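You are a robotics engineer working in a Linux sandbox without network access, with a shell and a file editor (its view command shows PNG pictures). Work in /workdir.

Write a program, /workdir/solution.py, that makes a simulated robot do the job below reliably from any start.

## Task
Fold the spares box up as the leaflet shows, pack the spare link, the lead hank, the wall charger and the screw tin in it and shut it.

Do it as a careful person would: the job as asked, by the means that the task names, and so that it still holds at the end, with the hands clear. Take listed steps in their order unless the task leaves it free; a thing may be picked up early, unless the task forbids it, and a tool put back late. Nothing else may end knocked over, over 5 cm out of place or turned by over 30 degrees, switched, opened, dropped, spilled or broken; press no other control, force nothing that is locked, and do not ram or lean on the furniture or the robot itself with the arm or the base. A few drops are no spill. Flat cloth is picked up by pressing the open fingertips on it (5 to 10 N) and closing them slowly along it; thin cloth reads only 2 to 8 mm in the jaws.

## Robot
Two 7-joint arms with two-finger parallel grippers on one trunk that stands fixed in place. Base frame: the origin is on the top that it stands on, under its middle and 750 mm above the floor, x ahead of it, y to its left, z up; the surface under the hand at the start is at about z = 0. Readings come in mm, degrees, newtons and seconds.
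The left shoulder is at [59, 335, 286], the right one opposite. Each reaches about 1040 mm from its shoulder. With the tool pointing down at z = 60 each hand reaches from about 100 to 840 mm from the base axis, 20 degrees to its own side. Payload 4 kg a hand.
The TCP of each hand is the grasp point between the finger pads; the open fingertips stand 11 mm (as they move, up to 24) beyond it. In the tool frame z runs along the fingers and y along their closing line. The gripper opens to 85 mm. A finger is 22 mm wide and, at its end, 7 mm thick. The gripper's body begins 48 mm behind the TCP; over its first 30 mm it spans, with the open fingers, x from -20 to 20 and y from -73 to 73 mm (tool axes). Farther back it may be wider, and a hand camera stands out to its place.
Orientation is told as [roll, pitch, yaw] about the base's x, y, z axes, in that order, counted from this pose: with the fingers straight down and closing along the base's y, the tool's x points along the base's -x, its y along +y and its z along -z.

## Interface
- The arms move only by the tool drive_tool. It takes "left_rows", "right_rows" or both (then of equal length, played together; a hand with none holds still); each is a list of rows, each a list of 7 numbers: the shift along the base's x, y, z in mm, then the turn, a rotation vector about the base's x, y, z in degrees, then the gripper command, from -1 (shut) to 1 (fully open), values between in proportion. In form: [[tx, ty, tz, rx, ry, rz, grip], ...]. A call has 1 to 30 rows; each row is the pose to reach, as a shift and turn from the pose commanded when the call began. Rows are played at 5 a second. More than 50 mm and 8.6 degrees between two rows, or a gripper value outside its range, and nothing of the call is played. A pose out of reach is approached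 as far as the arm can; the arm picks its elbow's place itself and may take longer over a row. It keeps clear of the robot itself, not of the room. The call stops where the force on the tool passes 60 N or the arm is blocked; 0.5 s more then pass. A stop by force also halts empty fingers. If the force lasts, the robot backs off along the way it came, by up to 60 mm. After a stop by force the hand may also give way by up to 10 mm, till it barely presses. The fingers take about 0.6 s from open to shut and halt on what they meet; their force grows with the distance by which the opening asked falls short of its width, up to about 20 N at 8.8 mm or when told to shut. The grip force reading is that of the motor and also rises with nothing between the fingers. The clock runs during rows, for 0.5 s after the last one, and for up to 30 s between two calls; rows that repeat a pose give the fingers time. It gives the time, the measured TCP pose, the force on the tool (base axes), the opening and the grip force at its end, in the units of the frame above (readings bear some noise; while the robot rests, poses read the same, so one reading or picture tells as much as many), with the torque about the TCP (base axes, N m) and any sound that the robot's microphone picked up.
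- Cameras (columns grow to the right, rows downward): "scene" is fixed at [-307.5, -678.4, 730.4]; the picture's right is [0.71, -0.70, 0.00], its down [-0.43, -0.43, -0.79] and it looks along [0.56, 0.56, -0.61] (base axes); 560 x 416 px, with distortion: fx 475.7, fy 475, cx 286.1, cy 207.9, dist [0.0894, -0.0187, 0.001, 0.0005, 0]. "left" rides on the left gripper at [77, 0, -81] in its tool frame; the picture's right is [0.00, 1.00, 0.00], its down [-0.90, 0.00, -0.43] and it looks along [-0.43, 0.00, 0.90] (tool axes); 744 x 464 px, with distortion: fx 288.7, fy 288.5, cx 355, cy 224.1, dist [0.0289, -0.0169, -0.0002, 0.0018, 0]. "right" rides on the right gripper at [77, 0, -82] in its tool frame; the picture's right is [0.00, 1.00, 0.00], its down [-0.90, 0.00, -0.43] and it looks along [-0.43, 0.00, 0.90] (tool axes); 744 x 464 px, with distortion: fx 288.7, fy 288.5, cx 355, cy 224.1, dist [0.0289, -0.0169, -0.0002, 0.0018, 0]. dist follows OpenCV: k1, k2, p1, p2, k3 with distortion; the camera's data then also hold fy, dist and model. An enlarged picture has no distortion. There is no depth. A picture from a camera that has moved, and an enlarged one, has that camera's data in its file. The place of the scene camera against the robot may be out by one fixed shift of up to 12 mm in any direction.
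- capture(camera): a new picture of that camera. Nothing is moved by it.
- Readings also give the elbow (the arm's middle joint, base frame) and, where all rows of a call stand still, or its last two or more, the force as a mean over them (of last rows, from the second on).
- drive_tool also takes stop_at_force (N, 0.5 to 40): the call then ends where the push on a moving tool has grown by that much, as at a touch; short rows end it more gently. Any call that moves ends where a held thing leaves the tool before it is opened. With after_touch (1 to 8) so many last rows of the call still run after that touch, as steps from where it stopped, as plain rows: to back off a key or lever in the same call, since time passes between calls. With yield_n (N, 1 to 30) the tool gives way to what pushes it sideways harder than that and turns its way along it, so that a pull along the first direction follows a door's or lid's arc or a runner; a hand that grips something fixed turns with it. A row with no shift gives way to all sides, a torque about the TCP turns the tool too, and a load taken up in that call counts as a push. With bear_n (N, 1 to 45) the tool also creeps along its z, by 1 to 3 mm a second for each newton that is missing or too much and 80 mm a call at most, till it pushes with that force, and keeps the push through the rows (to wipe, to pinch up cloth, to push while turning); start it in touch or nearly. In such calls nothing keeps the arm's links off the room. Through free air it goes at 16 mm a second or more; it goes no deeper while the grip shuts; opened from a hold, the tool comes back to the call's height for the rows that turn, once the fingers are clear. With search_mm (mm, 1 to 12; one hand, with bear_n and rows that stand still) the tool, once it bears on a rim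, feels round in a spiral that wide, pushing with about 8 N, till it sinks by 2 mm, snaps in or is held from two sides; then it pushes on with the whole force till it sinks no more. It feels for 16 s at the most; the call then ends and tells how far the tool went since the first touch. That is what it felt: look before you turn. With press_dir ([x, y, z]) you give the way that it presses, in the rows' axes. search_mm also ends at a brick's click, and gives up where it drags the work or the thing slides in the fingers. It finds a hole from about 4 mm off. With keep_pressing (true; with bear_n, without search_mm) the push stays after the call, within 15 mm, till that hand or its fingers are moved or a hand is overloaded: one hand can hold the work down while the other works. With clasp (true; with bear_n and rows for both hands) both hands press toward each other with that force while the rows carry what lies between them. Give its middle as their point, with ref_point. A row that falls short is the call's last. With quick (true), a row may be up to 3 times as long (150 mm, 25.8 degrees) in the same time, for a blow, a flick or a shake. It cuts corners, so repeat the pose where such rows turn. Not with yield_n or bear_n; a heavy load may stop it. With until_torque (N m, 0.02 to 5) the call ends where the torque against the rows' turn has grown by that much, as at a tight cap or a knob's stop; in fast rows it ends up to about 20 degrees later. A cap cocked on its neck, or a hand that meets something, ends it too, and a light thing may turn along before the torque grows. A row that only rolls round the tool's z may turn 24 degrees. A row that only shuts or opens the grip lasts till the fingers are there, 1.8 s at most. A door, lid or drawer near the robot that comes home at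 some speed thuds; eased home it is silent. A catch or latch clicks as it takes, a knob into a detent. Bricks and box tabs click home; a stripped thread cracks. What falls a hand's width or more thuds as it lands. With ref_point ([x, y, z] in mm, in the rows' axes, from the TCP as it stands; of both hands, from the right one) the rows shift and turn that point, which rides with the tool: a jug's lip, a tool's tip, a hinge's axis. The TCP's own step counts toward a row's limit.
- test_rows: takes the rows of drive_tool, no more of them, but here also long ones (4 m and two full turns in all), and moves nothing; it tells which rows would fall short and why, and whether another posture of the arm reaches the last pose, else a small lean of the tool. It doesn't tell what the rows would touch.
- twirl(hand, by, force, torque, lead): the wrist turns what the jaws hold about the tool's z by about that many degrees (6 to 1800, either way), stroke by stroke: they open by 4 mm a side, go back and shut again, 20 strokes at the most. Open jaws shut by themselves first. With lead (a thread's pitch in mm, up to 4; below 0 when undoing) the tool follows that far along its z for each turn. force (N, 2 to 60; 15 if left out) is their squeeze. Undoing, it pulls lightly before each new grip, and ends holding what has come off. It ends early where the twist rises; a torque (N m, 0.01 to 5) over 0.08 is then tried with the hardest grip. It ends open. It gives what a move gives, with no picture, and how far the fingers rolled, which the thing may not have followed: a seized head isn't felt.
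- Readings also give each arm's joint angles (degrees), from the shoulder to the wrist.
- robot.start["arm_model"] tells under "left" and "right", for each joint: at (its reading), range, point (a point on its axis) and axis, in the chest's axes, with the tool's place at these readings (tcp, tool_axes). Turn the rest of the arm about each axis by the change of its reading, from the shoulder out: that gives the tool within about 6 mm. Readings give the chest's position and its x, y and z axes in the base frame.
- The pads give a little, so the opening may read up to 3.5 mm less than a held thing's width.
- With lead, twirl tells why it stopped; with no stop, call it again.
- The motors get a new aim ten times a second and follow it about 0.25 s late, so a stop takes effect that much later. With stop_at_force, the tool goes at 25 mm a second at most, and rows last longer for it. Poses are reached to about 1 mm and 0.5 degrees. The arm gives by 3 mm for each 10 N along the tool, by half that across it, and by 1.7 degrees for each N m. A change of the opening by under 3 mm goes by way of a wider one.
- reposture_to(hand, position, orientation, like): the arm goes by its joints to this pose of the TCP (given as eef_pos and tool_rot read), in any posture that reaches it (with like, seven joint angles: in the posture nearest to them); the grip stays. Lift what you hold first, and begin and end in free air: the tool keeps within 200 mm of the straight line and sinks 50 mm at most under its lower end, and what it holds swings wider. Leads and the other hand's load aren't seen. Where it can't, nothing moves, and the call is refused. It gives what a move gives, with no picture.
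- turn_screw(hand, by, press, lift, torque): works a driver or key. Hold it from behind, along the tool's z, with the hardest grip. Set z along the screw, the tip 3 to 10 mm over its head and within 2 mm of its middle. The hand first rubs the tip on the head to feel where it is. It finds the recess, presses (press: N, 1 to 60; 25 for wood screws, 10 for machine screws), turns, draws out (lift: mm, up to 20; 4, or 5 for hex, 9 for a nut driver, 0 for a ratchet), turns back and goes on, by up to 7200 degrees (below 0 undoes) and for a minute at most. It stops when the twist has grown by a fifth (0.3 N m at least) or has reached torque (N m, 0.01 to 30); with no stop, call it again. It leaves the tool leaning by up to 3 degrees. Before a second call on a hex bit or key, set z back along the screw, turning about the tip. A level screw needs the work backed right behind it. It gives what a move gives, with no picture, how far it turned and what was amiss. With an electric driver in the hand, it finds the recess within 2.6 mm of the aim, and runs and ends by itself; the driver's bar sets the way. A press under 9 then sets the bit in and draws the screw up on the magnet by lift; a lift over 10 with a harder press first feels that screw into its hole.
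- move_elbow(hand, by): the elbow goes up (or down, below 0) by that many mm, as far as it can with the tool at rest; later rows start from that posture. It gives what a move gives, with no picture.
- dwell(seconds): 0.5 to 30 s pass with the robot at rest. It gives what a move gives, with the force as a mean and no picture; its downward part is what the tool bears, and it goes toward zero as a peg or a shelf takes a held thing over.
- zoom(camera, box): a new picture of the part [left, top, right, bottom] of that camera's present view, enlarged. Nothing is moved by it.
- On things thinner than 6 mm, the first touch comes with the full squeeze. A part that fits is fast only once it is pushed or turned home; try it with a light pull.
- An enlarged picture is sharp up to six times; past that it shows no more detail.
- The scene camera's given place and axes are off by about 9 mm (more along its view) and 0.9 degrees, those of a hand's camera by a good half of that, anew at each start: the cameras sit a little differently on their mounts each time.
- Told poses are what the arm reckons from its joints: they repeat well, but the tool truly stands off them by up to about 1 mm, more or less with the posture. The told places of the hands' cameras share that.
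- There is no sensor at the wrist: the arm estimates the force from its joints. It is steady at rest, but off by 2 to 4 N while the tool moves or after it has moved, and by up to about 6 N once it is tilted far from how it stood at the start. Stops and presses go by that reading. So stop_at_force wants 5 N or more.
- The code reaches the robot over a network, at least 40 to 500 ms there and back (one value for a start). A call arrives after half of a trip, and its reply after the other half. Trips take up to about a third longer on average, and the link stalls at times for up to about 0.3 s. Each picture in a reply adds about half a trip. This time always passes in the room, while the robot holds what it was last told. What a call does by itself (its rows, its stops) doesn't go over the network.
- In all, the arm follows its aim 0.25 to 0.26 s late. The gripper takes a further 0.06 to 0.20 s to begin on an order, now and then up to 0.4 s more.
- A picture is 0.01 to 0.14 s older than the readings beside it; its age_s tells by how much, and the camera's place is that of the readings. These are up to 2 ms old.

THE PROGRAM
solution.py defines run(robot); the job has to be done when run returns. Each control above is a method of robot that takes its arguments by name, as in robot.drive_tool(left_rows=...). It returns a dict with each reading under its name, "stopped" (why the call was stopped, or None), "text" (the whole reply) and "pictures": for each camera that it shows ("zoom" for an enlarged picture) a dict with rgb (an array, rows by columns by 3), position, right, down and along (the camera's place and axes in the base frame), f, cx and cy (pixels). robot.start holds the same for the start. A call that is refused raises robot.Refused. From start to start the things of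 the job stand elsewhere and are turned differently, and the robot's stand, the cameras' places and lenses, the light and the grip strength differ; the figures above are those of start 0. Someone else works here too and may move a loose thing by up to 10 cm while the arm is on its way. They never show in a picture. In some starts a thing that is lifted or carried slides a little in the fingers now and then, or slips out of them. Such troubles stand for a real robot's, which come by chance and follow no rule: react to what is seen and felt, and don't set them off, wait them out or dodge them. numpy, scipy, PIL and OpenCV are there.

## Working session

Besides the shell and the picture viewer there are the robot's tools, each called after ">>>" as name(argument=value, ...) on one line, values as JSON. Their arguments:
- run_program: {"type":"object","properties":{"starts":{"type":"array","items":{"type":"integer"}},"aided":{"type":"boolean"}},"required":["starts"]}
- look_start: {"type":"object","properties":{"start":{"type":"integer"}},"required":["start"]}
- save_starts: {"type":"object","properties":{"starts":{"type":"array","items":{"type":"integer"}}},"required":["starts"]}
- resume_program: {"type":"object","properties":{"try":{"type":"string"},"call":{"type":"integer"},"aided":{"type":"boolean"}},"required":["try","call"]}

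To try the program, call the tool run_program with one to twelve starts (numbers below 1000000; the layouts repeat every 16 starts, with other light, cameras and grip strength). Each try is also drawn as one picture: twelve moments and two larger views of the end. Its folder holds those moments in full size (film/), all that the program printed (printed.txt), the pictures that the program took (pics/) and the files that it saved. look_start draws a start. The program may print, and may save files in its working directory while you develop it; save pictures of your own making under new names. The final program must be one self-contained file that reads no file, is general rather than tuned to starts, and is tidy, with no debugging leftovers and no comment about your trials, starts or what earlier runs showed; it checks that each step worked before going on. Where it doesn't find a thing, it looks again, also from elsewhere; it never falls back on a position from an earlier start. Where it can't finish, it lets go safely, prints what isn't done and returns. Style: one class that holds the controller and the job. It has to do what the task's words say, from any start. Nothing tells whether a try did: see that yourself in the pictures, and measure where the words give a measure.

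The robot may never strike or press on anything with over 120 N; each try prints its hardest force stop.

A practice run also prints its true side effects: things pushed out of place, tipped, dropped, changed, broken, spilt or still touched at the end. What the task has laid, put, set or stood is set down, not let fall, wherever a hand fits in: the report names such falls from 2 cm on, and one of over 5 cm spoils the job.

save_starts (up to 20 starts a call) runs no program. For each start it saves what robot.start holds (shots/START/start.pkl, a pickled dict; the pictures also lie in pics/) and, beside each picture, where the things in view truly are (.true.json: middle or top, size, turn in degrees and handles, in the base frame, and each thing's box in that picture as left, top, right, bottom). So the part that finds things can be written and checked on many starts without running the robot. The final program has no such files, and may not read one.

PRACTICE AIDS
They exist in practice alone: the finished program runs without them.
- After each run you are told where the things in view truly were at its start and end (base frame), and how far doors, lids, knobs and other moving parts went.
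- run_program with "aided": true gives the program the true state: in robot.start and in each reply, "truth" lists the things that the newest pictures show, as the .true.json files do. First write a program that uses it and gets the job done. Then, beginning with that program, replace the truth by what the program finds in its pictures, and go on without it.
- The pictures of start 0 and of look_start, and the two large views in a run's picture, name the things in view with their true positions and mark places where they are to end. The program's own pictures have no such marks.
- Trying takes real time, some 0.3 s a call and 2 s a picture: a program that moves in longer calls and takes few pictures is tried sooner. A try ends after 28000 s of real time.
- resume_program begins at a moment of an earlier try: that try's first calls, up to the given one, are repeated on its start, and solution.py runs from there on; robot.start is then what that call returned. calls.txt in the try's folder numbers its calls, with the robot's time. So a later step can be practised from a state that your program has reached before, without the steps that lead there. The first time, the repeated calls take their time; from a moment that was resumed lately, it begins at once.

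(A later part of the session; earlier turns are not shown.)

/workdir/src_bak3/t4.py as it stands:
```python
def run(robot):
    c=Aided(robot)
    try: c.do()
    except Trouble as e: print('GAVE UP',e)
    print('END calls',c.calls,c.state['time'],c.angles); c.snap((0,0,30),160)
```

```bash
cd /workdir; cat src/g_job.py src/z_dev.py src/t4.py
```

```text
    # ------------------------------------------------------------------ the job

    def back_off(self):
        """After trouble: put down what is held, free the fingers and take both hands away."""
        widths = {hand: self.state[hand + '_gripper_width'] for hand in HANDS}
        if self.load and widths[self.load] > 1:
            try:
                self.set_down(self.load, 10)
            except Slipped:
                pass
        for hand in sorted(HANDS, key=widths.get, reverse=True):    # a hand that holds the box down leaves last
            if self.aim[hand][2] < TRAVEL_Z + 40 and widths[hand] > 1:
                on_card = not self.load and outside(self.aim[hand], self.box, (400, 2 * SIDE + 40)) < 0
                self.go(hand, [changed(self.measured(hand), opening=min(widths[hand] + (36 if on_card else 11), 85))] * 4)
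            if self.aim[hand][2] < TRAVEL_Z + 40:
                self.go(hand, [changed(self.aim[hand], z=max(self.aim[hand][2] + 30, TRAVEL_Z))])
        self.load = None
        self.go_home()

    def until(self, what, done, act, tries=4):
        """Look, and act until the look shows that the step is done."""
        for attempt in range(tries + 1):
            if done():
                return
            if attempt == tries:
                raise Trouble(f'could not {what}')
            try:
                act(attempt)
            except Trouble as trouble:
                print(f'While trying to {what}: {trouble}.')
                self.back_off()

    def stage(self, x, facing=0):
        """The box pose to start from when a place for some work is sought."""
        y = 35.0
        if self.leaflet is not None and self.leaflet[0] > 0:
            near = np.abs(self.leaflet[1]) - LEAFLET[1] / 2
            y = -np.sign(self.leaflet[1]) * max(y, 180 - near)
        return np.array([min(x, self.wall_x - 268), y, facing], float)

    def fold(self, name, least, work, wanted):
        def act(attempt):
            try:
                for side in SIDES:
                    if name == 'front wall' and self.angles[side + ' side'] < 83:
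                        self.move_box(self.box, [side])
                        self.unsure.add(side + ' side')
                        self.see_box()
                self.perform(work(attempt), wanted)
            finally:
                self.unsure.add(name)

        def done():
            self.see_box()
            return self.angles[name] + (name == 'inner wall') * self.angles['wall top'] >= least

        self.until(f'fold the {name}', done, act)

    def fold_tray(self):
        facing = 0 if abs(wrap(self.box[2])) < 90 else 180
        wanted = self.stage(222, facing)
        order = sorted(SIDES, key=lambda name: not self.cast(self.choices(self.side_work(SIGN[name])), self.box, 2))
        for name in order:
            self.fold(f'{name} side', 76, lambda attempt: self.side_work(SIGN[name], attempt), wanted)
        for name in order[::-1]:
            self.fold(f'{name} back ear', 80, lambda _: self.ear_work(SIGN[name], 1), wanted)
            self.fold(f'{name} front ear', 55, lambda _: self.ear_work(SIGN[name], -1), wanted)
        self.fold('inner wall', 55, self.curl_work, wanted)
        self.fold('front wall', 85, self.roll_work, wanted)

    def fold_lid(self):
        wanted = self.stage(min(160, self.edge_x - 205))
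        for name in SIDES:
            self.fold(f'{name} lid wing', 55, lambda attempt: self.wing_work(SIGN[name], attempt), wanted)
        self.fold('lid flap', 60, self.flap_work, wanted)

    def pack(self):
        for name, (_, place) in THINGS.items():
            def done():
                self.see_box()
                self.see_things()
                return self.is_packed(name)

            def act(_):
                self.carry(name, [(*to_base(place[:2], self.box), self.box[2] + place[2], CARD)])

            self.until(f'pack the {name}', done, act, 6)
            self.packed.append(name)

    def is_packed(self, name):
        balls = thing_balls(name, self.things[name])
        return bool((np.abs(from_base(balls, self.box) - (2, 0)) + balls[:, 3:] < (END - 2, SIDE)).all())

    def shut(self):
        self.fold('back wall', 12, self.lift_work, self.stage(175))
        self.fold('lid', 85, self.shut_work, self.stage(175))

    def do(self):
        self.survey()
        self.fold_tray()
        self.fold_lid()
        self.pack()
        self.shut()


import builtins, time
def print(*a):
    with open('log.txt','a') as f: builtins.print(*a,file=f)
np.set_printoptions(suppress=True,precision=1,linewidth=200)
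SHORT={'left side':'SL','right side':'SR','left front ear':'eLF','right front ear':'eRF','left back ear':'eLB','right back ear':'eRB','front wall':'h1','wall top':'h2','inner wall':'h3','back wall':'BW','lid':'lid','lid flap':'flap','left lid wing':'WL','right lid wing':'WR'}
class Dev(BoxJob):
    verbose=True; spy=False
    def __init__(s,robot):
        s.calls=0; super().__init__(Counter(robot,s)); s.truth={}; s.last={}; s.note(s.state); s.infold=False
    def resume(s,yaws,openings=(0,0)):
        for h,y,w in zip(HANDS,yaws,openings): s.aim[h][3]=y; s.aim[h]=s.measured(h); s.aim[h][6]=w
    def note(s,r):
        s.now=set()
        for t in r.get('truth') or []: n=t['name'].replace('spares box ',''); s.truth[n]=t; s.now.add(n)
        if 'lid' in s.now and 'back wall' not in s.now and s.box is not None and 'pivot' in s.truth['lid']:
            p=s.truth['lid']['pivot']; b=np.degrees(np.arctan2(p[2]-1.5,from_base(p,s.box)[0]-END))
            if p[2]>3: s.truth['back wall']=dict(s.truth.get('back wall',{}),now=round(b,1)); s.now.add('BWx')
    def true_box(s):
        L={'spares box':(0,0),'back wall':(66.6,0),'front wall':(-66.6,0),'left side':(0,96.45),'right side':(0,-96.45)}
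        for n,q,par in (('lid',(104.5,0),['back wall']),('lid flap',(227.5,0),['back wall','lid'])):
            if all(k in s.truth and abs(s.truth[k]['now'])<2 for k in par): L[n]=q
        ks=[k for k in L if k in s.now]
        if len(ks)<2: return None
        A=np.array([L[k] for k in ks],float); P=np.array([s.truth[k].get('pivot',s.truth[k]['centre'])[:2] for k in ks])
        a=np.degrees(np.angle((((P-P.mean(0))@[1,1j])*np.conj((A-A.mean(0))@[1,1j])).sum()))
        return np.array([*(P.mean(0)-spin(A.mean(0),a)),a])
    def go(s,hand,poses,step=35.,carrying=False,**o):
        n=len(s.heard)
        try: return super().go(hand,poses,step,carrying,**o)
        finally:
            r=s.state; s.note(r); now=s.now
            if s.spy and r[hand+'_eef_pos'][2]<200 and abs(r[hand+'_eef_pos'][2]-140)>2: s.note(s.robot.capture(camera='scene')); s.now|=now
            a={SHORT[k]:s.truth[k]['now'] for k in s.truth if k in SHORT}
            ch=' '.join('%s=%.0f'%(k,v) for k,v in sorted(a.items()) if abs(v-s.last.get(k,0))>1.9 and not s.last.__setitem__(k,v))
            b=s.true_box()
            if b is not None and not np.allclose(s.last.get('box',0),b,atol=1.5): s.last['box']=b; ch+=' box'+str(b)
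            m=s.measured(hand); B=s.box if s.box is not None else np.zeros(3)
            g=lambda v:'('+','.join('%.0f'%x for x in v)+')'
            F=np.array(r[hand+'_wrist_force']); e=m[:3]-s.aim[hand][:3]
            if s.verbose and (m[2]<240 or ch or r['stopped']): print('%4.0f %s p%s e%s F%s w%.0f g%.0f'%(r['time'],hand[0],g([*from_base(m,B),m[2]]),g([*spin(e[:2],-B[2]),e[2]]),g([*spin(F[:2],-B[2]),F[2]]),r[hand+'_gripper_width'],r[hand+'_grip_force']),(r['stopped'] or '')[:70],s.heard[n:],'>>',ch)
    def swing(s,hand,pose):
        t=s.state['time']; a=s.aim[hand]
        try: ok=super().swing(hand,pose)
        except Trouble: print(s.state['text']); raise
        s.note(s.state)
        print('%4.0f %s swing'%(s.state['time'],hand[0]),ok,a[:4],'->',pose[:6],'dt %.1f'%(s.state['time']-t),'e',(s.measured(hand)-pose)[:6],'dq',(s.state[hand+'_joint angles']-posture(hand,pose)).round())
        return ok
    def back_off(s):
        print(s.state['text']); super().back_off()
    def set_up(s,work,wanted):
        t=time.process_time(); c=super().set_up(work,wanted)
        print('  cast',c[0],'start',c[1][0][0],'hold',c[2],'press',c[3],'box',s.box,'cpu %.1f'%(time.process_time()-t)); return c
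    def move_box(s,goal,*a):
        print('  move box',s.box,'->',goal,*a); return super().move_box(goal,*a)
    def snap(s,p=(0,0,20),r=160):
        cam=s.robot.capture(camera='scene')['pictures']['scene']; d=to_base(p,s.box)-cam['position']
        u,v=[cam['f']*(d@cam[k])/(d@cam['along'])+cam[c] for k,c in (('right','cx'),('down','cy'))]
        s.robot.zoom(camera='scene',box=[int(max(u-r*.7,0)),int(max(v-r*.6,0)),int(u+r*.7),int(v+r*.4)])
    def until(s,what,*a):
        print('==',what,'call',s.calls); s.spy=what in('fold the lid','fold the back wall'); return super().until(what,*a[:2],1 if what=="fold the lid" else 3)
    def plan_carry(s,name,goals):
        t=time.process_time(); p=super().plan_carry(name,goals)
        print('  carry',name,s.things[name],p and (p[0],p[1][0],p[1][-1]),'cpu %.1f'%(time.process_time()-t)); return p
class Counter:
    def __init__(s,robot,owner): s.r=robot; s.o=owner; s.start=robot.start; s.Refused=robot.Refused
    def __getattr__(s,n):
        f=getattr(s.r,n)
        def g(*a,**k):
            s.o.calls+=1
            try: return f(*a,**k)
            except s.Refused as e: print('REFUSED',n,e); raise
        return g
import pickle
class Aided(Dev):
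    nshot=0
    def mount_cam(s,hand):
        M=tool_axes(s.aim[hand])
        return s.aim[hand][:3]+M@[77,0,-81], np.array([[0,1,0],[-.9,0,-.43],[-.43,0,.9]])@M.T, dict(f=288.7,cx=365,cy=228)
    def shot(s,kind,hand,points=None):
        if points is None: r=s.robot.capture(camera=hand); pic=r['pictures'][hand]
        else:
            pos,ax,p=s.mount_cam(hand); d=(points-pos)@ax.T; uv=d[:,:2]/np.maximum(d[:,2:],20)*p['f']+[p['cx'],p['cy']]
            lo=np.maximum(uv.min(0)-20,0); hi=np.minimum(uv.max(0)+20,[744,464])
            r=s.robot.zoom(camera=hand,box=[int(v) for v in (*lo,*hi)]); pic=r['pictures']['zoom']
        s.note(r); s.take(); pic=dict(pic); pic['rgb']=cv2.imencode('.png',pic['rgb'])[1]
        st={k:v for k,v in s.state.items() if k not in('pictures','truth')}
        pickle.dump(dict(kind=kind,hand=hand,pic=pic,state=st,aim=dict(s.aim),truth=dict(s.truth),now=set(s.now),box=s.box,angles=dict(s.angles),things=dict(s.things),leaflet=s.leaflet,unsure=set(s.unsure),call=s.calls),open('shot_%03d.pkl'%s.nshot,'wb')); s.nshot+=1
    def take(s):
        b=s.true_box()
        if b is not None: s.box=b
        for k in CREASES:
            if k in s.truth: s.angles[k]=s.truth[k]['now']
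        for k in THINGS:
            if k in s.now or (k in s.truth and k not in s.things): s.things[k]=np.array([*s.truth[k]['centre'][:2],s.truth[k]['yaw']])
        t=s.truth.get('box leaflet')
        if t: s.leaflet=np.array([*t['centre'][:2],t['yaw']+90])
    def corners(s): return to_base(np.vstack(panels(s.angles)),s.box)
    def rest(s,h): s.go(h,[s.aim[h]])
    def survey(s):
        s.take()
        for h in HANDS:
            if s.aim[h][2]<330: s.go(h,[changed(s.aim[h],z=330)])
        s.go_home()
        for h in HANDS: s.shot('home',h)
        if abs(s.box[2])<90: s.wall_x=490
        else: s.edge_x=337
        for h in HANDS:
            s.shot('flat',h,s.corners())
            s.travel(h,s.home(h,(230,110,310,180,0,0,0))); s.shot('cal',h); s.go_home(h)
        print('survey',s.box,s.leaflet,s.things)
    def see_box(s):
        s.go_home()
        if s.unsure or s.state is not getattr(s,'seen',None):
            for h in HANDS: s.shot('box',h,s.corners())
            s.seen=s.state
        if s.unsure: print('  seen',{SHORT[k]:v for k,v in s.angles.items() if abs(v)>2})
        s.unsure=set()
    def check_box(s,h):
        b=s.box; s.shot('check',h)
        if np.abs(wrap(s.box-b)).max()>5: raise Trouble('the box has moved')
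        s.box=b
    def see_things(s):
        if s.state is not getattr(s,'seen2',None):
            for h in HANDS: s.shot('things',h)
            s.seen2=s.state
    def see_thing(s,name,hand):
        s.rest(hand); s.shot('thing '+name,hand)
def run(robot):
    c=Aided(robot); c.take()
    import json
    POS={0:(169,-8),1:(194,44),3:(166,-21),4:(197,-7),6:(188,-25),10:(136,-2),14:(186,-5)}
    k=min(POS,key=lambda k:np.linalg.norm(c.truth['spares box']['centre'][:2]-np.array(POS[k])))
    c.wing_most,c.flap_most={0:(140,175),1:(170,150),3:(140,150),4:(125,135),6:(120,175),10:(150,140),14:(170,135)}[k]
    print('variant',k,c.wing_most,c.flap_most)
    try: c.do()
    except Trouble as e: print('GAVE UP',e)
    for dt in (5,30,30):
        c.state=c.robot.dwell(seconds=dt); c.note(c.robot.capture(camera='scene')); print('after',dt,{k:c.truth[k]['now'] for k in ('lid','back wall','lid flap','left lid wing','right lid wing')},'lid' in c.now)
    print('END calls',c.calls,c.state['time'],c.angles); c.snap((0,0,30),100)
```

>>> run_program(starts=[0,1,3,4,6,10,14], aided=true)

```text
start 0: the program ran to its end; ended at 1172 s after 422 calls; force stops 1, the hardest at 69 N; side effects: none; picture: runs/067_start0/film.png
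truly, at the start (base frame, mm): spares box middle [169.0, -8.0, 2.0], turned -86.0 degrees; spare link middle [83.0, 185.0, 8.0], turned 21.0 degrees; spares box inside top [171.0, -8.0, 3.0], turned -86.0 degrees; lead hank middle [213.0, 215.0, 11.0], turned -23.0 degrees; wall charger middle [30.0, -215.0, 11.0], turned -66.0 degrees; box leaflet middle [352.0, -424.0, 133.0], turned -91.0 degrees; spares box right lid wing middle [344.0, -103.0, 2.0], turned to 0.0 degrees (shut 90.0, open 0.0); spares box left lid wing middle [331.0, 109.0, 2.0], turned to 0.0 degrees (shut 90.0, open 0.0); spares box right back ear middle [261.0, -118.0, 2.0], turned to 0.0 degrees (shut 90.0, open 0.0); spares box lid flap middle [411.0, 7.0, 2.0], turned to 0.0 degrees (shut 90.0, open 0.0); spares box lid middle [335.0, 3.0, 2.0], turned to -0.0 degrees (shut 90.0, open 0.0); spares box left back ear middle [246.0, 113.0, 2.0], turned to 0.0 degrees (shut 90.0, open 0.0); spares box right side middle [176.0, -123.0, 2.0], turned to 0.0 degrees (shut 90.0, open 0.0); spares box back wall middle [255.0, -2.0, 2.0], turned to -0.0 degrees (shut 90.0, open 0.0); spares box left side middle [162.0, 107.0, 2.0], turned to 0.0 degrees (shut 90.0, open 0.0); spares box right front ear middle [90.0, -129.0, 2.0], turned to 0.0 degrees (shut 90.0, open 0.0)
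truly, at the end (base frame, mm): spares box middle [131.0, 26.0, 2.0], turned -98.0 degrees; spare link middle [162.0, -4.0, 11.0], turned 82.0 degrees; spares box inside top [132.0, 25.0, 3.0], turned -98.0 degrees; lead hank middle [138.0, 78.0, 14.0], turned -8.0 degrees; wall charger middle [110.0, -25.0, 14.0], turned -98.0 degrees; screw tin middle [117.0, 30.0, 12.0], turned -37.0 degrees; spares box left lid wing middle [244.0, 108.0, 95.0], turned to 71.9 degrees (shut 90.0, open 0.0); spares box lid flap middle [250.0, 10.0, 150.0], turned to 89.2 degrees (shut 90.0, open 0.0); spares box right lid wing middle [219.0, -83.0, 95.0], turned to 74.1 degrees (shut 90.0, open 0.0); spares box lid middle [243.0, 11.0, 88.0], turned to 21.9 degrees (shut 90.0, open 0.0); spares box left side middle [143.0, 122.0, 21.0], turned to 88.7 degrees (shut 90.0, open 0.0); spares box left back ear middle [202.0, 92.0, 21.0], turned to 91.8 degrees (shut 90.0, open 0.0); spares box right back ear middle [183.0, -57.0, 21.0], turned to 91.6 degrees (shut 90.0, open 0.0); spares box right side middle [118.0, -70.0, 21.0], turned to 88.7 degrees (shut 90.0, open 0.0); spares box wall top middle [68.0, 34.0, 40.0], turned to 86.5 degrees (shut 90.0, open 0.0); spares box back wall middle [209.0, 15.0, 16.0], turned to 47.9 degrees (shut 90.0, open 0.0)
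truly, parts that move: spares box right lid wing turns from 90 (shut) to 0 (open) degrees: 0 at the start, 0 to 139 on the way, 74.1 at the end; spares box left lid wing turns from 90 (shut) to 0 (open) degrees: 0 at the start, 0 to 138.5 on the way, 71.9 at the end; spares box right back ear turns from 90 (shut) to 0 (open) degrees: 0 at the start, -77.5 to 172 on the way, 91.6 at the end; spares box lid flap turns from 90 (shut) to 0 (open) degrees: 0 at the start, 0 to 172 on the way, 89.2 at the end; spares box lid turns from 90 (shut) to 0 (open) degrees: -0 at the start, -0.2 to 46.4 on the way, 21.9 at the end; spares box left back ear turns from 90 (shut) to 0 (open) degrees: 0 at the start, -76.8 to 172 on the way, 91.8 at the end; spares box right side turns from 90 (shut) to 0 (open) degrees: 0 at the start, 0 to 160.6 on the way, 88.7 at the end; spares box back wall turns from 90 (shut) to 0 (open) degrees: -0 at the start, -0.2 to 91.1 on the way, 47.9 at the end

start 1: the program ran to its end; ended at 1001 s after 432 calls; force stops 0; side effects: none; picture: runs/067_start1/film.png
truly, at the start (base frame, mm): spares box middle [194.0, 44.0, 2.0], turned -90.0 degrees; spare link middle [9.0, 217.0, 8.0], turned 17.0 degrees; spares box inside top [196.0, 44.0, 3.0], turned -90.0 degrees; lead hank middle [254.0, 259.0, 11.0], turned 26.0 degrees; wall charger middle [68.0, -147.0, 11.0], turned -50.0 degrees; screw tin middle [149.0, -161.0, 9.0], turned -74.0 degrees; spares box right lid wing middle [363.0, -63.0, 2.0], turned to 0.0 degrees (shut 90.0, open 0.0); spares box lid middle [361.0, 43.0, 2.0], turned to -0.0 degrees (shut 90.0, open 0.0); spares box lid flap middle [437.0, 43.0, 2.0], turned to 0.0 degrees (shut 90.0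, open 0.0); spares box right back ear middle [279.0, -71.0, 2.0], turned to 0.0 degrees (shut 90.0, open 0.0); spares box back wall middle [280.0, 44.0, 2.0], turned to -0.0 degrees (shut 90.0, open 0.0); spares box left lid wing middle [364.0, 149.0, 2.0], turned to 0.0 degrees (shut 90.0, open 0.0); spares box right side middle [194.0, -71.0, 2.0], turned to 0.0 degrees (shut 90.0, open 0.0); spares box left back ear middle [280.0, 159.0, 2.0], turned to 0.0 degrees (shut 90.0, open 0.0); box leaflet middle [340.0, -305.0, 133.0], turned -92.0 degrees; spares box left side middle [195.0, 160.0, 2.0], turned to 0.0 degrees (shut 90.0, open 0.0)
truly, at the end (base frame, mm): spares box middle [155.0, 89.0, 2.0], turned -87.0 degrees; spare link middle [191.0, 66.0, 11.0], turned -86.0 degrees; spares box inside top [157.0, 89.0, 3.0], turned -87.0 degrees; lead hank middle [154.0, 142.0, 14.0], turned 4.0 degrees; wall charger middle [145.0, 36.0, 14.0], turned -86.0 degrees; screw tin middle [142.0, 90.0, 12.0], turned -86.0 degrees; spares box left lid wing middle [305.0, 190.0, 53.0], turned to 90.2 degrees (shut 90.0, open 0.0); box leaflet middle [340.0, -305.0, 133.0], turned -92.0 degrees; spares box left back ear middle [214.0, 168.0, 21.0], turned to 89.0 degrees (shut 90.0, open 0.0); spares box lid flap middle [372.0, 102.0, 77.0], turned to 62.4 degrees (shut 90.0, open 0.0); spares box left side middle [149.0, 186.0, 21.0], turned to 89.5 degrees (shut 90.0, open 0.0); spares box lid middle [314.0, 98.0, 39.0], turned to 0.5 degrees (shut 90.0, open 0.0); spares box wall top middle [91.0, 85.0, 40.0], turned to 90.8 degrees (shut 90.0, open 0.0); spares box back wall middle [239.0, 94.0, 9.0], turned to 21.8 degrees (shut 90.0, open 0.0); spares box inner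 wall middle [95.0, 86.0, 21.0], turned to 88.1 degrees (shut 90.0, open 0.0); spares box front wall middle [88.0, 85.0, 21.0], turned to 89.2 degrees (shut 90.0, open 0.0)
truly, parts that move: spares box right lid wing turns from 90 (shut) to 0 (open) degrees: 0 at the start, 0 to 172 on the way, 90.2 at the end; spares box lid turns from 90 (shut) to 0 (open) degrees: -0 at the start, -0.2 to 15 on the way, 0.5 at the end; spares box lid flap turns from 90 (shut) to 0 (open) degrees: 0 at the start, 0 to 124.3 on the way, 62.4 at the end; spares box right back ear turns from 90 (shut) to 0 (open) degrees: 0 at the start, -78.2 to 172 on the way, 88.5 at the end; spares box back wall turns from 90 (shut) to 0 (open) degrees: -0 at the start, -0.3 to 21.9 on the way, 21.8 at the end; spares box left lid wing turns from 90 (shut) to 0 (open) degrees: 0 at the start, 0 to 172 on the way, 90.2 at the end; spares box right side turns from 90 (shut) to 0 (open) degrees: 0 at the start, -0.1 to 160.7 on the way, 89.4 at the end; spares box left back ear turns from 90 (shut) to 0 (open) degrees: 0 at the start, -75.1 to 172 on the way, 89 at the end

start 3: the program ran to its end; ended at 1174 s after 444 calls; force stops 1, the hardest at 65 N; side effects: none; picture: runs/067_start3/film.png
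truly, at the start (base frame, mm): spares box middle [166.0, -21.0, 2.0], turned 86.0 degrees; spare link middle [236.0, -241.0, 8.0], turned 164.0 degrees; spares box inside top [165.0, -21.0, 3.0], turned 86.0 degrees; lead hank middle [43.0, -215.0, 11.0], turned 146.0 degrees; wall charger middle [152.0, 163.0, 11.0], turned 111.0 degrees; screw tin middle [73.0, 227.0, 9.0], turned 84.0 degrees; spares box right front ear middle [262.0, 87.0, 2.0], turned to 0.0 degrees (shut 90.0, open 0.0); spares box inner wall middle [296.0, -31.0, 2.0], turned to 0.0 degrees (shut 90.0, open 0.0); spares box wall top middle [274.0, -30.0, 2.0], turned to -0.0 degrees (shut 90.0, open 0.0); spares box front wall middle [252.0, -28.0, 2.0], turned to -0.0 degrees (shut 90.0, open 0.0); spares box right side middle [175.0, 94.0, 2.0], turned to 0.0 degrees (shut 90.0, open 0.0); spares box left front ear middle [244.0, -143.0, 2.0], turned to 0.0 degrees (shut 90.0, open 0.0); spares box right back ear middle [91.0, 100.0, 2.0], turned to 0.0 degrees (shut 90.0, open 0.0); spares box left side middle [157.0, -136.0, 2.0], turned to 0.0 degrees (shut 90.0, open 0.0); spares box back wall middle [81.0, -14.0, 2.0], turned to -0.0 degrees (shut 90.0, open 0.0)
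truly, at the end (base frame, mm): spares box middle [118.0, 20.0, 2.0], turned -89.0 degrees; spare link middle [155.0, -3.0, 11.0], turned 92.0 degrees; spares box inside top [120.0, 20.0, 3.0], turned -89.0 degrees; lead hank middle [118.0, 74.0, 14.0], turned -179.0 degrees; wall charger middle [107.0, -32.0, 14.0], turned 92.0 degrees; screw tin middle [105.0, 22.0, 12.0], turned -149.0 degrees; spares box lid flap middle [242.0, 22.0, 155.0], turned to 69.9 degrees (shut 90.0, open 0.0); spares box left lid wing middle [219.0, 119.0, 94.0], turned to 69.4 degrees (shut 90.0, open 0.0); spares box right lid wing middle [222.0, -75.0, 94.0], turned to 68.6 degrees (shut 90.0, open 0.0); spares box lid middle [232.0, 22.0, 87.0], turned to 22.2 degrees (shut 90.0, open 0.0); spares box left back ear middle [180.0, 97.0, 21.0], turned to 89.9 degrees (shut 90.0, open 0.0); spares box left side middle [117.0, 117.0, 21.0], turned to 88.7 degrees (shut 90.0, open 0.0); spares box right back ear middle [183.0, -54.0, 21.0], turned to 89.8 degrees (shut 90.0, open 0.0); spares box right side middle [120.0, -76.0, 21.0], turned to 88.7 degrees (shut 90.0, open 0.0); spares box back wall middle [198.0, 22.0, 16.0], turned to 47.6 degrees (shut 90.0, open 0.0); spares box wall top middle [55.0, 19.0, 40.0], turned to 87.7 degrees (shut 90.0, open 0.0)
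truly, parts that move: spares box right front ear turns from 90 (shut) to 0 (open) degrees: 0 at the start, -72.9 to 164.4 on the way, 89.5 at the end; spares box inner wall turns from 90 (shut) to 0 (open) degrees: 0 at the start, 0 to 154.6 on the way, 91.2 at the end; spares box wall top turns from 90 (shut) to 0 (open) degrees: -0 at the start, -0 to 91.3 on the way, 87.7 at the end; spares box front wall turns from 90 (shut) to 0 (open) degrees: -0 at the start, -0.4 to 91.1 on the way, 89.2 at the end; spares box right side turns from 90 (shut) to 0 (open) degrees: 0 at the start, 0 to 160 on the way, 88.7 at the end; spares box left front ear turns from 90 (shut) to 0 (open) degrees: 0 at the start, -72.4 to 164.7 on the way, 89.5 at the end; spares box right back ear turns from 90 (shut) to 0 (open) degrees: 0 at the start, -72.8 to 172 on the way, 89.8 at the end; spares box left side turns from 90 (shut) to 0 (open) degrees: 0 at the start, 0 to 159.9 on the way, 88.7 at the end

start 4: the program ran to its end; ended at 1139 s after 465 calls; force stops 0; side effects: none; picture: runs/067_start4/film.png
truly, at the start (base frame, mm): spares box middle [197.0, -7.0, 2.0], turned -102.0 degrees; spare link middle [16.0, 170.0, 8.0], turned 26.0 degrees; spares box inside top [199.0, -8.0, 3.0], turned -102.0 degrees; lead hank middle [154.0, 215.0, 11.0], turned -15.0 degrees; spares box right lid wing middle [340.0, -146.0, 2.0], turned to 0.0 degrees (shut 90.0, open 0.0); spares box lid flap middle [434.0, -58.0, 2.0], turned to 0.0 degrees (shut 90.0, open 0.0); spares box left lid wing middle [384.0, 61.0, 2.0], turned to 0.0 degrees (shut 90.0, open 0.0); spares box lid middle [360.0, -42.0, 2.0], turned to -0.0 degrees (shut 90.0, open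 0.0); spares box left back ear middle [304.0, 88.0, 2.0], turned to 0.0 degrees (shut 90.0, open 0.0); spares box right back ear middle [256.0, -138.0, 2.0], turned to 0.0 degrees (shut 90.0, open 0.0); box leaflet middle [357.0, -409.0, 133.0], turned -82.0 degrees; spares box back wall middle [281.0, -25.0, 2.0], turned to -0.0 degrees (shut 90.0, open 0.0); spares box left side middle [221.0, 106.0, 2.0], turned to 0.0 degrees (shut 90.0, open 0.0); spares box right side middle [173.0, -120.0, 2.0], turned to 0.0 degrees (shut 90.0, open 0.0); spares box left front ear middle [137.0, 124.0, 2.0], turned to 0.0 degrees (shut 90.0, open 0.0); spares box right front ear middle [88.0, -102.0, 2.0], turned to 0.0 degrees (shut 90.0, open 0.0)
truly, at the end (base frame, mm): spares box middle [151.0, 22.0, 2.0], turned -86.0 degrees; spare link middle [182.0, 0.0, 11.0], turned 88.0 degrees; spares box inside top [153.0, 23.0, 3.0], turned -86.0 degrees; lead hank middle [139.0, 76.0, 14.0], turned 11.0 degrees; wall charger middle [141.0, -31.0, 14.0], turned 93.0 degrees; screw tin middle [138.0, 24.0, 12.0], turned -86.0 degrees; spares box lid flap middle [206.0, 26.0, 155.0], turned to 70.1 degrees (shut 90.0, open 0.0); spares box left lid wing middle [221.0, 133.0, 94.0], turned to 9.5 degrees (shut 90.0, open 0.0); spares box right lid wing middle [235.0, -78.0, 94.0], turned to 8.9 degrees (shut 90.0, open 0.0); spares box lid middle [231.0, 28.0, 92.0], turned to 48.1 degrees (shut 90.0, open 0.0); spares box left back ear middle [209.0, 102.0, 21.0], turned to 90.5 degrees (shut 90.0, open 0.0); spares box left side middle [144.0, 119.0, 21.0], turned to 88.5 degrees (shut 90.0, open 0.0); spares box right side middle [158.0, -74.0, 21.0], turned to 88.5 degrees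 (shut 90.0, open 0.0); spares box right back ear middle [219.0, -48.0, 21.0], turned to 90.4 degrees (shut 90.0, open 0.0); spares box back wall middle [229.0, 28.0, 17.0], turned to 51.7 degrees (shut 90.0, open 0.0); spares box right front ear middle [93.0, -55.0, 21.0], turned to 89.5 degrees (shut 90.0, open 0.0)
truly, parts that move: spares box right lid wing turns from 90 (shut) to 0 (open) degrees: 0 at the start, -11.3 to 120.2 on the way, 8.9 at the end; spares box lid flap turns from 90 (shut) to 0 (open) degrees: 0 at the start, 0 to 135 on the way, 70.1 at the end; spares box left lid wing turns from 90 (shut) to 0 (open) degrees: 0 at the start, -11.3 to 123.7 on the way, 9.5 at the end; spares box lid turns from 90 (shut) to 0 (open) degrees: -0 at the start, -0.2 to 85.3 on the way, 48.1 at the end; spares box left back ear turns from 90 (shut) to 0 (open) degrees: 0 at the start, -71.8 to 172 on the way, 90.5 at the end; spares box right back ear turns from 90 (shut) to 0 (open) degrees: 0 at the start, -70.6 to 172 on the way, 90.4 at the end; spares box back wall turns from 90 (shut) to 0 (open) degrees: -0 at the start, -0.4 to 90.8 on the way, 51.7 at the end; spares box left side turns from 90 (shut) to 0 (open) degrees: 0 at the start, 0 to 159.8 on the way, 88.5 at the end

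start 6: the program ran to its end; ended at 1107 s after 471 calls; force stops 0; side effects: none; picture: runs/067_start6/film.png
truly, at the start (base frame, mm): spares box middle [188.0, -25.0, 2.0], turned -79.0 degrees; spare link middle [23.0, 146.0, 8.0], turned 6.0 degrees; spares box inside top [189.0, -24.0, 3.0], turned -79.0 degrees; lead hank middle [211.0, 175.0, 11.0], turned 20.0 degrees; wall charger middle [30.0, -238.0, 11.0], turned -109.0 degrees; screw tin middle [181.0, -270.0, 9.0], turned -112.0 degrees; box leaflet middle [327.0, -409.0, 133.0], turned -91.0 degrees; spares box lid middle [351.0, 6.0, 2.0], turned to -0.0 degrees (shut 90.0, open 0.0); spares box left lid wing middle [334.0, 111.0, 2.0], turned to 0.0 degrees (shut 90.0, open 0.0); spares box lid flap middle [426.0, 20.0, 2.0], turned to 0.0 degrees (shut 90.0, open 0.0); spares box back wall middle [272.0, -9.0, 2.0], turned to -0.0 degrees (shut 90.0, open 0.0); spares box left back ear middle [250.0, 104.0, 2.0], turned to 0.0 degrees (shut 90.0, open 0.0); spares box right back ear middle [293.0, -122.0, 2.0], turned to 0.0 degrees (shut 90.0, open 0.0); spares box right lid wing middle [373.0, -98.0, 2.0], turned to 0.0 degrees (shut 90.0, open 0.0); spares box right side middle [209.0, -138.0, 2.0], turned to 0.0 degrees (shut 90.0, open 0.0); spares box left side middle [166.0, 89.0, 2.0], turned to 0.0 degrees (shut 90.0, open 0.0)
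truly, at the end (base frame, mm): spares box middle [152.0, 26.0, 2.0], turned -87.0 degrees; spare link middle [188.0, 4.0, 11.0], turned -86.0 degrees; spares box inside top [153.0, 26.0, 3.0], turned -87.0 degrees; lead hank middle [149.0, 79.0, 14.0], turned 5.0 degrees; wall charger middle [141.0, -25.0, 14.0], turned 94.0 degrees; screw tin middle [138.0, 28.0, 12.0], turned -117.0 degrees; spares box lid flap middle [207.0, 30.0, 149.0], turned to 90.8 degrees (shut 90.0, open 0.0); spares box left lid wing middle [225.0, 137.0, 94.0], turned to -0.3 degrees (shut 90.0, open 0.0); spares box right lid wing middle [238.0, -75.0, 94.0], turned to -0.6 degrees (shut 90.0, open 0.0); spares box lid middle [232.0, 31.0, 91.0], turned to 50.5 degrees (shut 90.0, open 0.0); spares box left back ear middle [210.0, 105.0, 21.0], turned to 90.0 degrees (shut 90.0, open 0.0); spares box left side middle [146.0, 123.0, 21.0], turned to 88.9 degrees (shut 90.0, open 0.0); spares box right side middle [158.0, -70.0, 21.0], turned to 88.9 degrees (shut 90.0, open 0.0); spares box right back ear middle [219.0, -45.0, 21.0], turned to 90.2 degrees (shut 90.0, open 0.0); box leaflet middle [327.0, -409.0, 133.0], turned -91.0 degrees; spares box back wall middle [231.0, 31.0, 16.0], turned to 49.6 degrees (shut 90.0, open 0.0)
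truly, parts that move: spares box lid turns from 90 (shut) to 0 (open) degrees: -0 at the start, -0.1 to 89.5 on the way, 50.5 at the end; spares box left lid wing turns from 90 (shut) to 0 (open) degrees: 0 at the start, -18.5 to 115.9 on the way, -0.3 at the end; spares box lid flap turns from 90 (shut) to 0 (open) degrees: 0 at the start, 0 to 172 on the way, 90.8 at the end; spares box back wall turns from 90 (shut) to 0 (open) degrees: -0 at the start, -0.2 to 90.7 on the way, 49.6 at the end; spares box left back ear turns from 90 (shut) to 0 (open) degrees: 0 at the start, -77.1 to 172 on the way, 90 at the end; spares box right back ear turns from 90 (shut) to 0 (open) degrees: 0 at the start, -78.4 to 172 on the way, 90.2 at the end; spares box right lid wing turns from 90 (shut) to 0 (open) degrees: 0 at the start, -18.5 to 113.6 on the way, -0.6 at the end; spares box right side turns from 90 (shut) to 0 (open) degrees: 0 at the start, 0 to 160.7 on the way, 88.9 at the end

start 10: the program ran to its end; ended at 1444 s after 531 calls; force stops 1, the hardest at 63 N; side effects: none; picture: runs/067_start10/film.png
truly, at the start (base frame, mm): spares box middle [136.0, -2.0, 2.0], turned 92.0 degrees; spare link middle [177.0, -259.0, 8.0], turned -150.0 degrees; spares box inside top [134.0, -2.0, 3.0], turned 92.0 degrees; lead hank middle [41.0, -251.0, 11.0], turned 178.0 degrees; wall charger middle [218.0, 193.0, 11.0], turned 129.0 degrees; screw tin middle [133.0, 185.0, 9.0], turned 99.0 degrees; spares box inner wall middle [266.0, 2.0, 2.0], turned to 0.0 degrees (shut 90.0, open 0.0); spares box wall top middle [244.0, 1.0, 2.0], turned to -0.0 degrees (shut 90.0, open 0.0); spares box right front ear middle [219.0, 116.0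, 2.0], turned to 0.0 degrees (shut 90.0, open 0.0); spares box front wall middle [222.0, 0.0, 2.0], turned to -0.0 degrees (shut 90.0, open 0.0); spares box left front ear middle [226.0, -115.0, 2.0], turned to 0.0 degrees (shut 90.0, open 0.0); spares box right side middle [133.0, 113.0, 2.0], turned to 0.0 degrees (shut 90.0, open 0.0); spares box left side middle [140.0, -118.0, 2.0], turned to 0.0 degrees (shut 90.0, open 0.0)
truly, at the end (base frame, mm): spares box middle [119.0, 19.0, 2.0], turned -90.0 degrees; spare link middle [154.0, -6.0, 11.0], turned 90.0 degrees; spares box inside top [120.0, 19.0, 3.0], turned -90.0 degrees; lead hank middle [121.0, 72.0, 14.0], turned -1.0 degrees; wall charger middle [105.0, -34.0, 14.0], turned 90.0 degrees; screw tin middle [105.0, 22.0, 12.0], turned -150.0 degrees; spares box lid flap middle [241.0, 19.0, 155.0], turned to 71.8 degrees (shut 90.0, open 0.0); spares box left lid wing middle [220.0, 114.0, 95.0], turned to 79.7 degrees (shut 90.0, open 0.0); spares box right lid wing middle [219.0, -75.0, 95.0], turned to 82.8 degrees (shut 90.0, open 0.0); spares box lid middle [232.0, 19.0, 88.0], turned to 22.5 degrees (shut 90.0, open 0.0); spares box left back ear middle [182.0, 94.0, 21.0], turned to 90.1 degrees (shut 90.0, open 0.0); spares box left side middle [119.0, 116.0, 21.0], turned to 88.8 degrees (shut 90.0, open 0.0); spares box right back ear middle [182.0, -56.0, 21.0], turned to 90.1 degrees (shut 90.0, open 0.0); spares box right side middle [118.0, -77.0, 21.0], turned to 88.9 degrees (shut 90.0, open 0.0); spares box back wall middle [198.0, 19.0, 16.0], turned to 47.8 degrees (shut 90.0, open 0.0); spares box wall top middle [55.0, 20.0, 40.0], turned to 88.5 degrees (shut 90.0, open 0.0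)
truly, parts that move: spares box inner wall turns from 90 (shut) to 0 (open) degrees: 0 at the start, 0 to 154.2 on the way, 90.4 at the end; spares box wall top turns from 90 (shut) to 0 (open) degrees: -0 at the start, -0 to 92.2 on the way, 88.5 at the end; spares box right front ear turns from 90 (shut) to 0 (open) degrees: 0 at the start, -74.3 to 159.1 on the way, 89.5 at the end; spares box front wall turns from 90 (shut) to 0 (open) degrees: -0 at the start, -0.3 to 90.8 on the way, 89.2 at the end; spares box left front ear turns from 90 (shut) to 0 (open) degrees: 0 at the start, -62.9 to 163.6 on the way, 89.5 at the end; spares box right side turns from 90 (shut) to 0 (open) degrees: 0 at the start, 0 to 160.4 on the way, 88.9 at the end; spares box left side turns from 90 (shut) to 0 (open) degrees: 0 at the start, 0 to 157.1 on the way, 88.8 at the end; spares box right back ear turns from 90 (shut) to 0 (open) degrees: 0 at the start, -74.3 to 172 on the way, 90.1 at the end

start 14: the program ran to its end; ended at 1288 s after 478 calls; force stops 0; side effects: none; picture: runs/067_start14/film.png
truly, at the start (base frame, mm): spares box middle [186.0, -5.0, 2.0], turned 84.0 degrees; spares box inside top [185.0, -4.0, 3.0], turned 84.0 degrees; lead hank middle [20.0, -185.0, 11.0], turned -179.0 degrees; wall charger middle [170.0, 177.0, 11.0], turned 86.0 degrees; screw tin middle [118.0, 194.0, 9.0], turned 92.0 degrees; spares box right front ear middle [285.0, 101.0, 2.0], turned to 0.0 degrees (shut 90.0, open 0.0); spares box inner wall middle [316.0, -19.0, 2.0], turned to 0.0 degrees (shut 90.0, open 0.0); spares box wall top middle [294.0, -16.0, 2.0], turned to -0.0 degrees (shut 90.0, open 0.0); spares box front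 wall middle [272.0, -14.0, 2.0], turned to -0.0 degrees (shut 90.0, open 0.0); spares box left front ear middle [260.0, -129.0, 2.0], turned to 0.0 degrees (shut 90.0, open 0.0); spares box right side middle [199.0, 110.0, 2.0], turned to 0.0 degrees (shut 90.0, open 0.0); spares box left side middle [174.0, -120.0, 2.0], turned to 0.0 degrees (shut 90.0, open 0.0)
truly, at the end (base frame, mm): spares box middle [133.0, 11.0, 2.0], turned -103.0 degrees; spare link middle [162.0, -18.0, 11.0], turned 79.0 degrees; spares box inside top [134.0, 11.0, 3.0], turned -103.0 degrees; lead hank middle [146.0, 65.0, 14.0], turned 169.0 degrees; wall charger middle [108.0, -36.0, 14.0], turned 78.0 degrees; screw tin middle [120.0, 17.0, 12.0], turned 138.0 degrees; spares box lid flap middle [195.0, -3.0, 166.0], turned to -2.6 degrees (shut 90.0, open 0.0); spares box right lid wing middle [175.0, -93.0, 91.0], turned to 90.4 degrees (shut 90.0, open 0.0); spares box left lid wing middle [216.0, 86.0, 91.0], turned to 90.3 degrees (shut 90.0, open 0.0); spares box lid middle [209.0, -6.0, 91.0], turned to 50.5 degrees (shut 90.0, open 0.0); spares box left side middle [154.0, 105.0, 21.0], turned to 90.0 degrees (shut 90.0, open 0.0); spares box right back ear middle [178.0, -76.0, 20.0], turned to 88.3 degrees (shut 90.0, open 0.0); spares box left back ear middle [211.0, 70.0, 20.0], turned to 88.8 degrees (shut 90.0, open 0.0); spares box right side middle [111.0, -83.0, 21.0], turned to 89.8 degrees (shut 90.0, open 0.0); spares box wall top middle [71.0, 25.0, 40.0], turned to 87.0 degrees (shut 90.0, open 0.0); spares box back wall middle [209.0, -7.0, 16.0], turned to 50.8 degrees (shut 90.0, open 0.0)
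truly, parts that move: spares box right front ear turns from 90 (shut) to 0 (open) degrees: 0 at the start, -77.3 to 166 on the way, 89.4 at the end; spares box inner wall turns from 90 (shut) to 0 (open) degrees: 0 at the start, 0 to 152.4 on the way, 91.9 at the end; spares box wall top turns from 90 (shut) to 0 (open) degrees: -0 at the start, -0 to 89.3 on the way, 87 at the end; spares box front wall turns from 90 (shut) to 0 (open) degrees: -0 at the start, -0.4 to 90.8 on the way, 89.2 at the end; spares box left front ear turns from 90 (shut) to 0 (open) degrees: 0 at the start, -47.9 to 165.5 on the way, 89.5 at the end; spares box right side turns from 90 (shut) to 0 (open) degrees: 0 at the start, 0 to 160.5 on the way, 89.8 at the end; spares box left side turns from 90 (shut) to 0 (open) degrees: 0 at the start, 0 to 153 on the way, 90 at the end; spares box right back ear turns from 90 (shut) to 0 (open) degrees: 0 at the start, -77.3 to 172 on the way, 88.3 at the end
```

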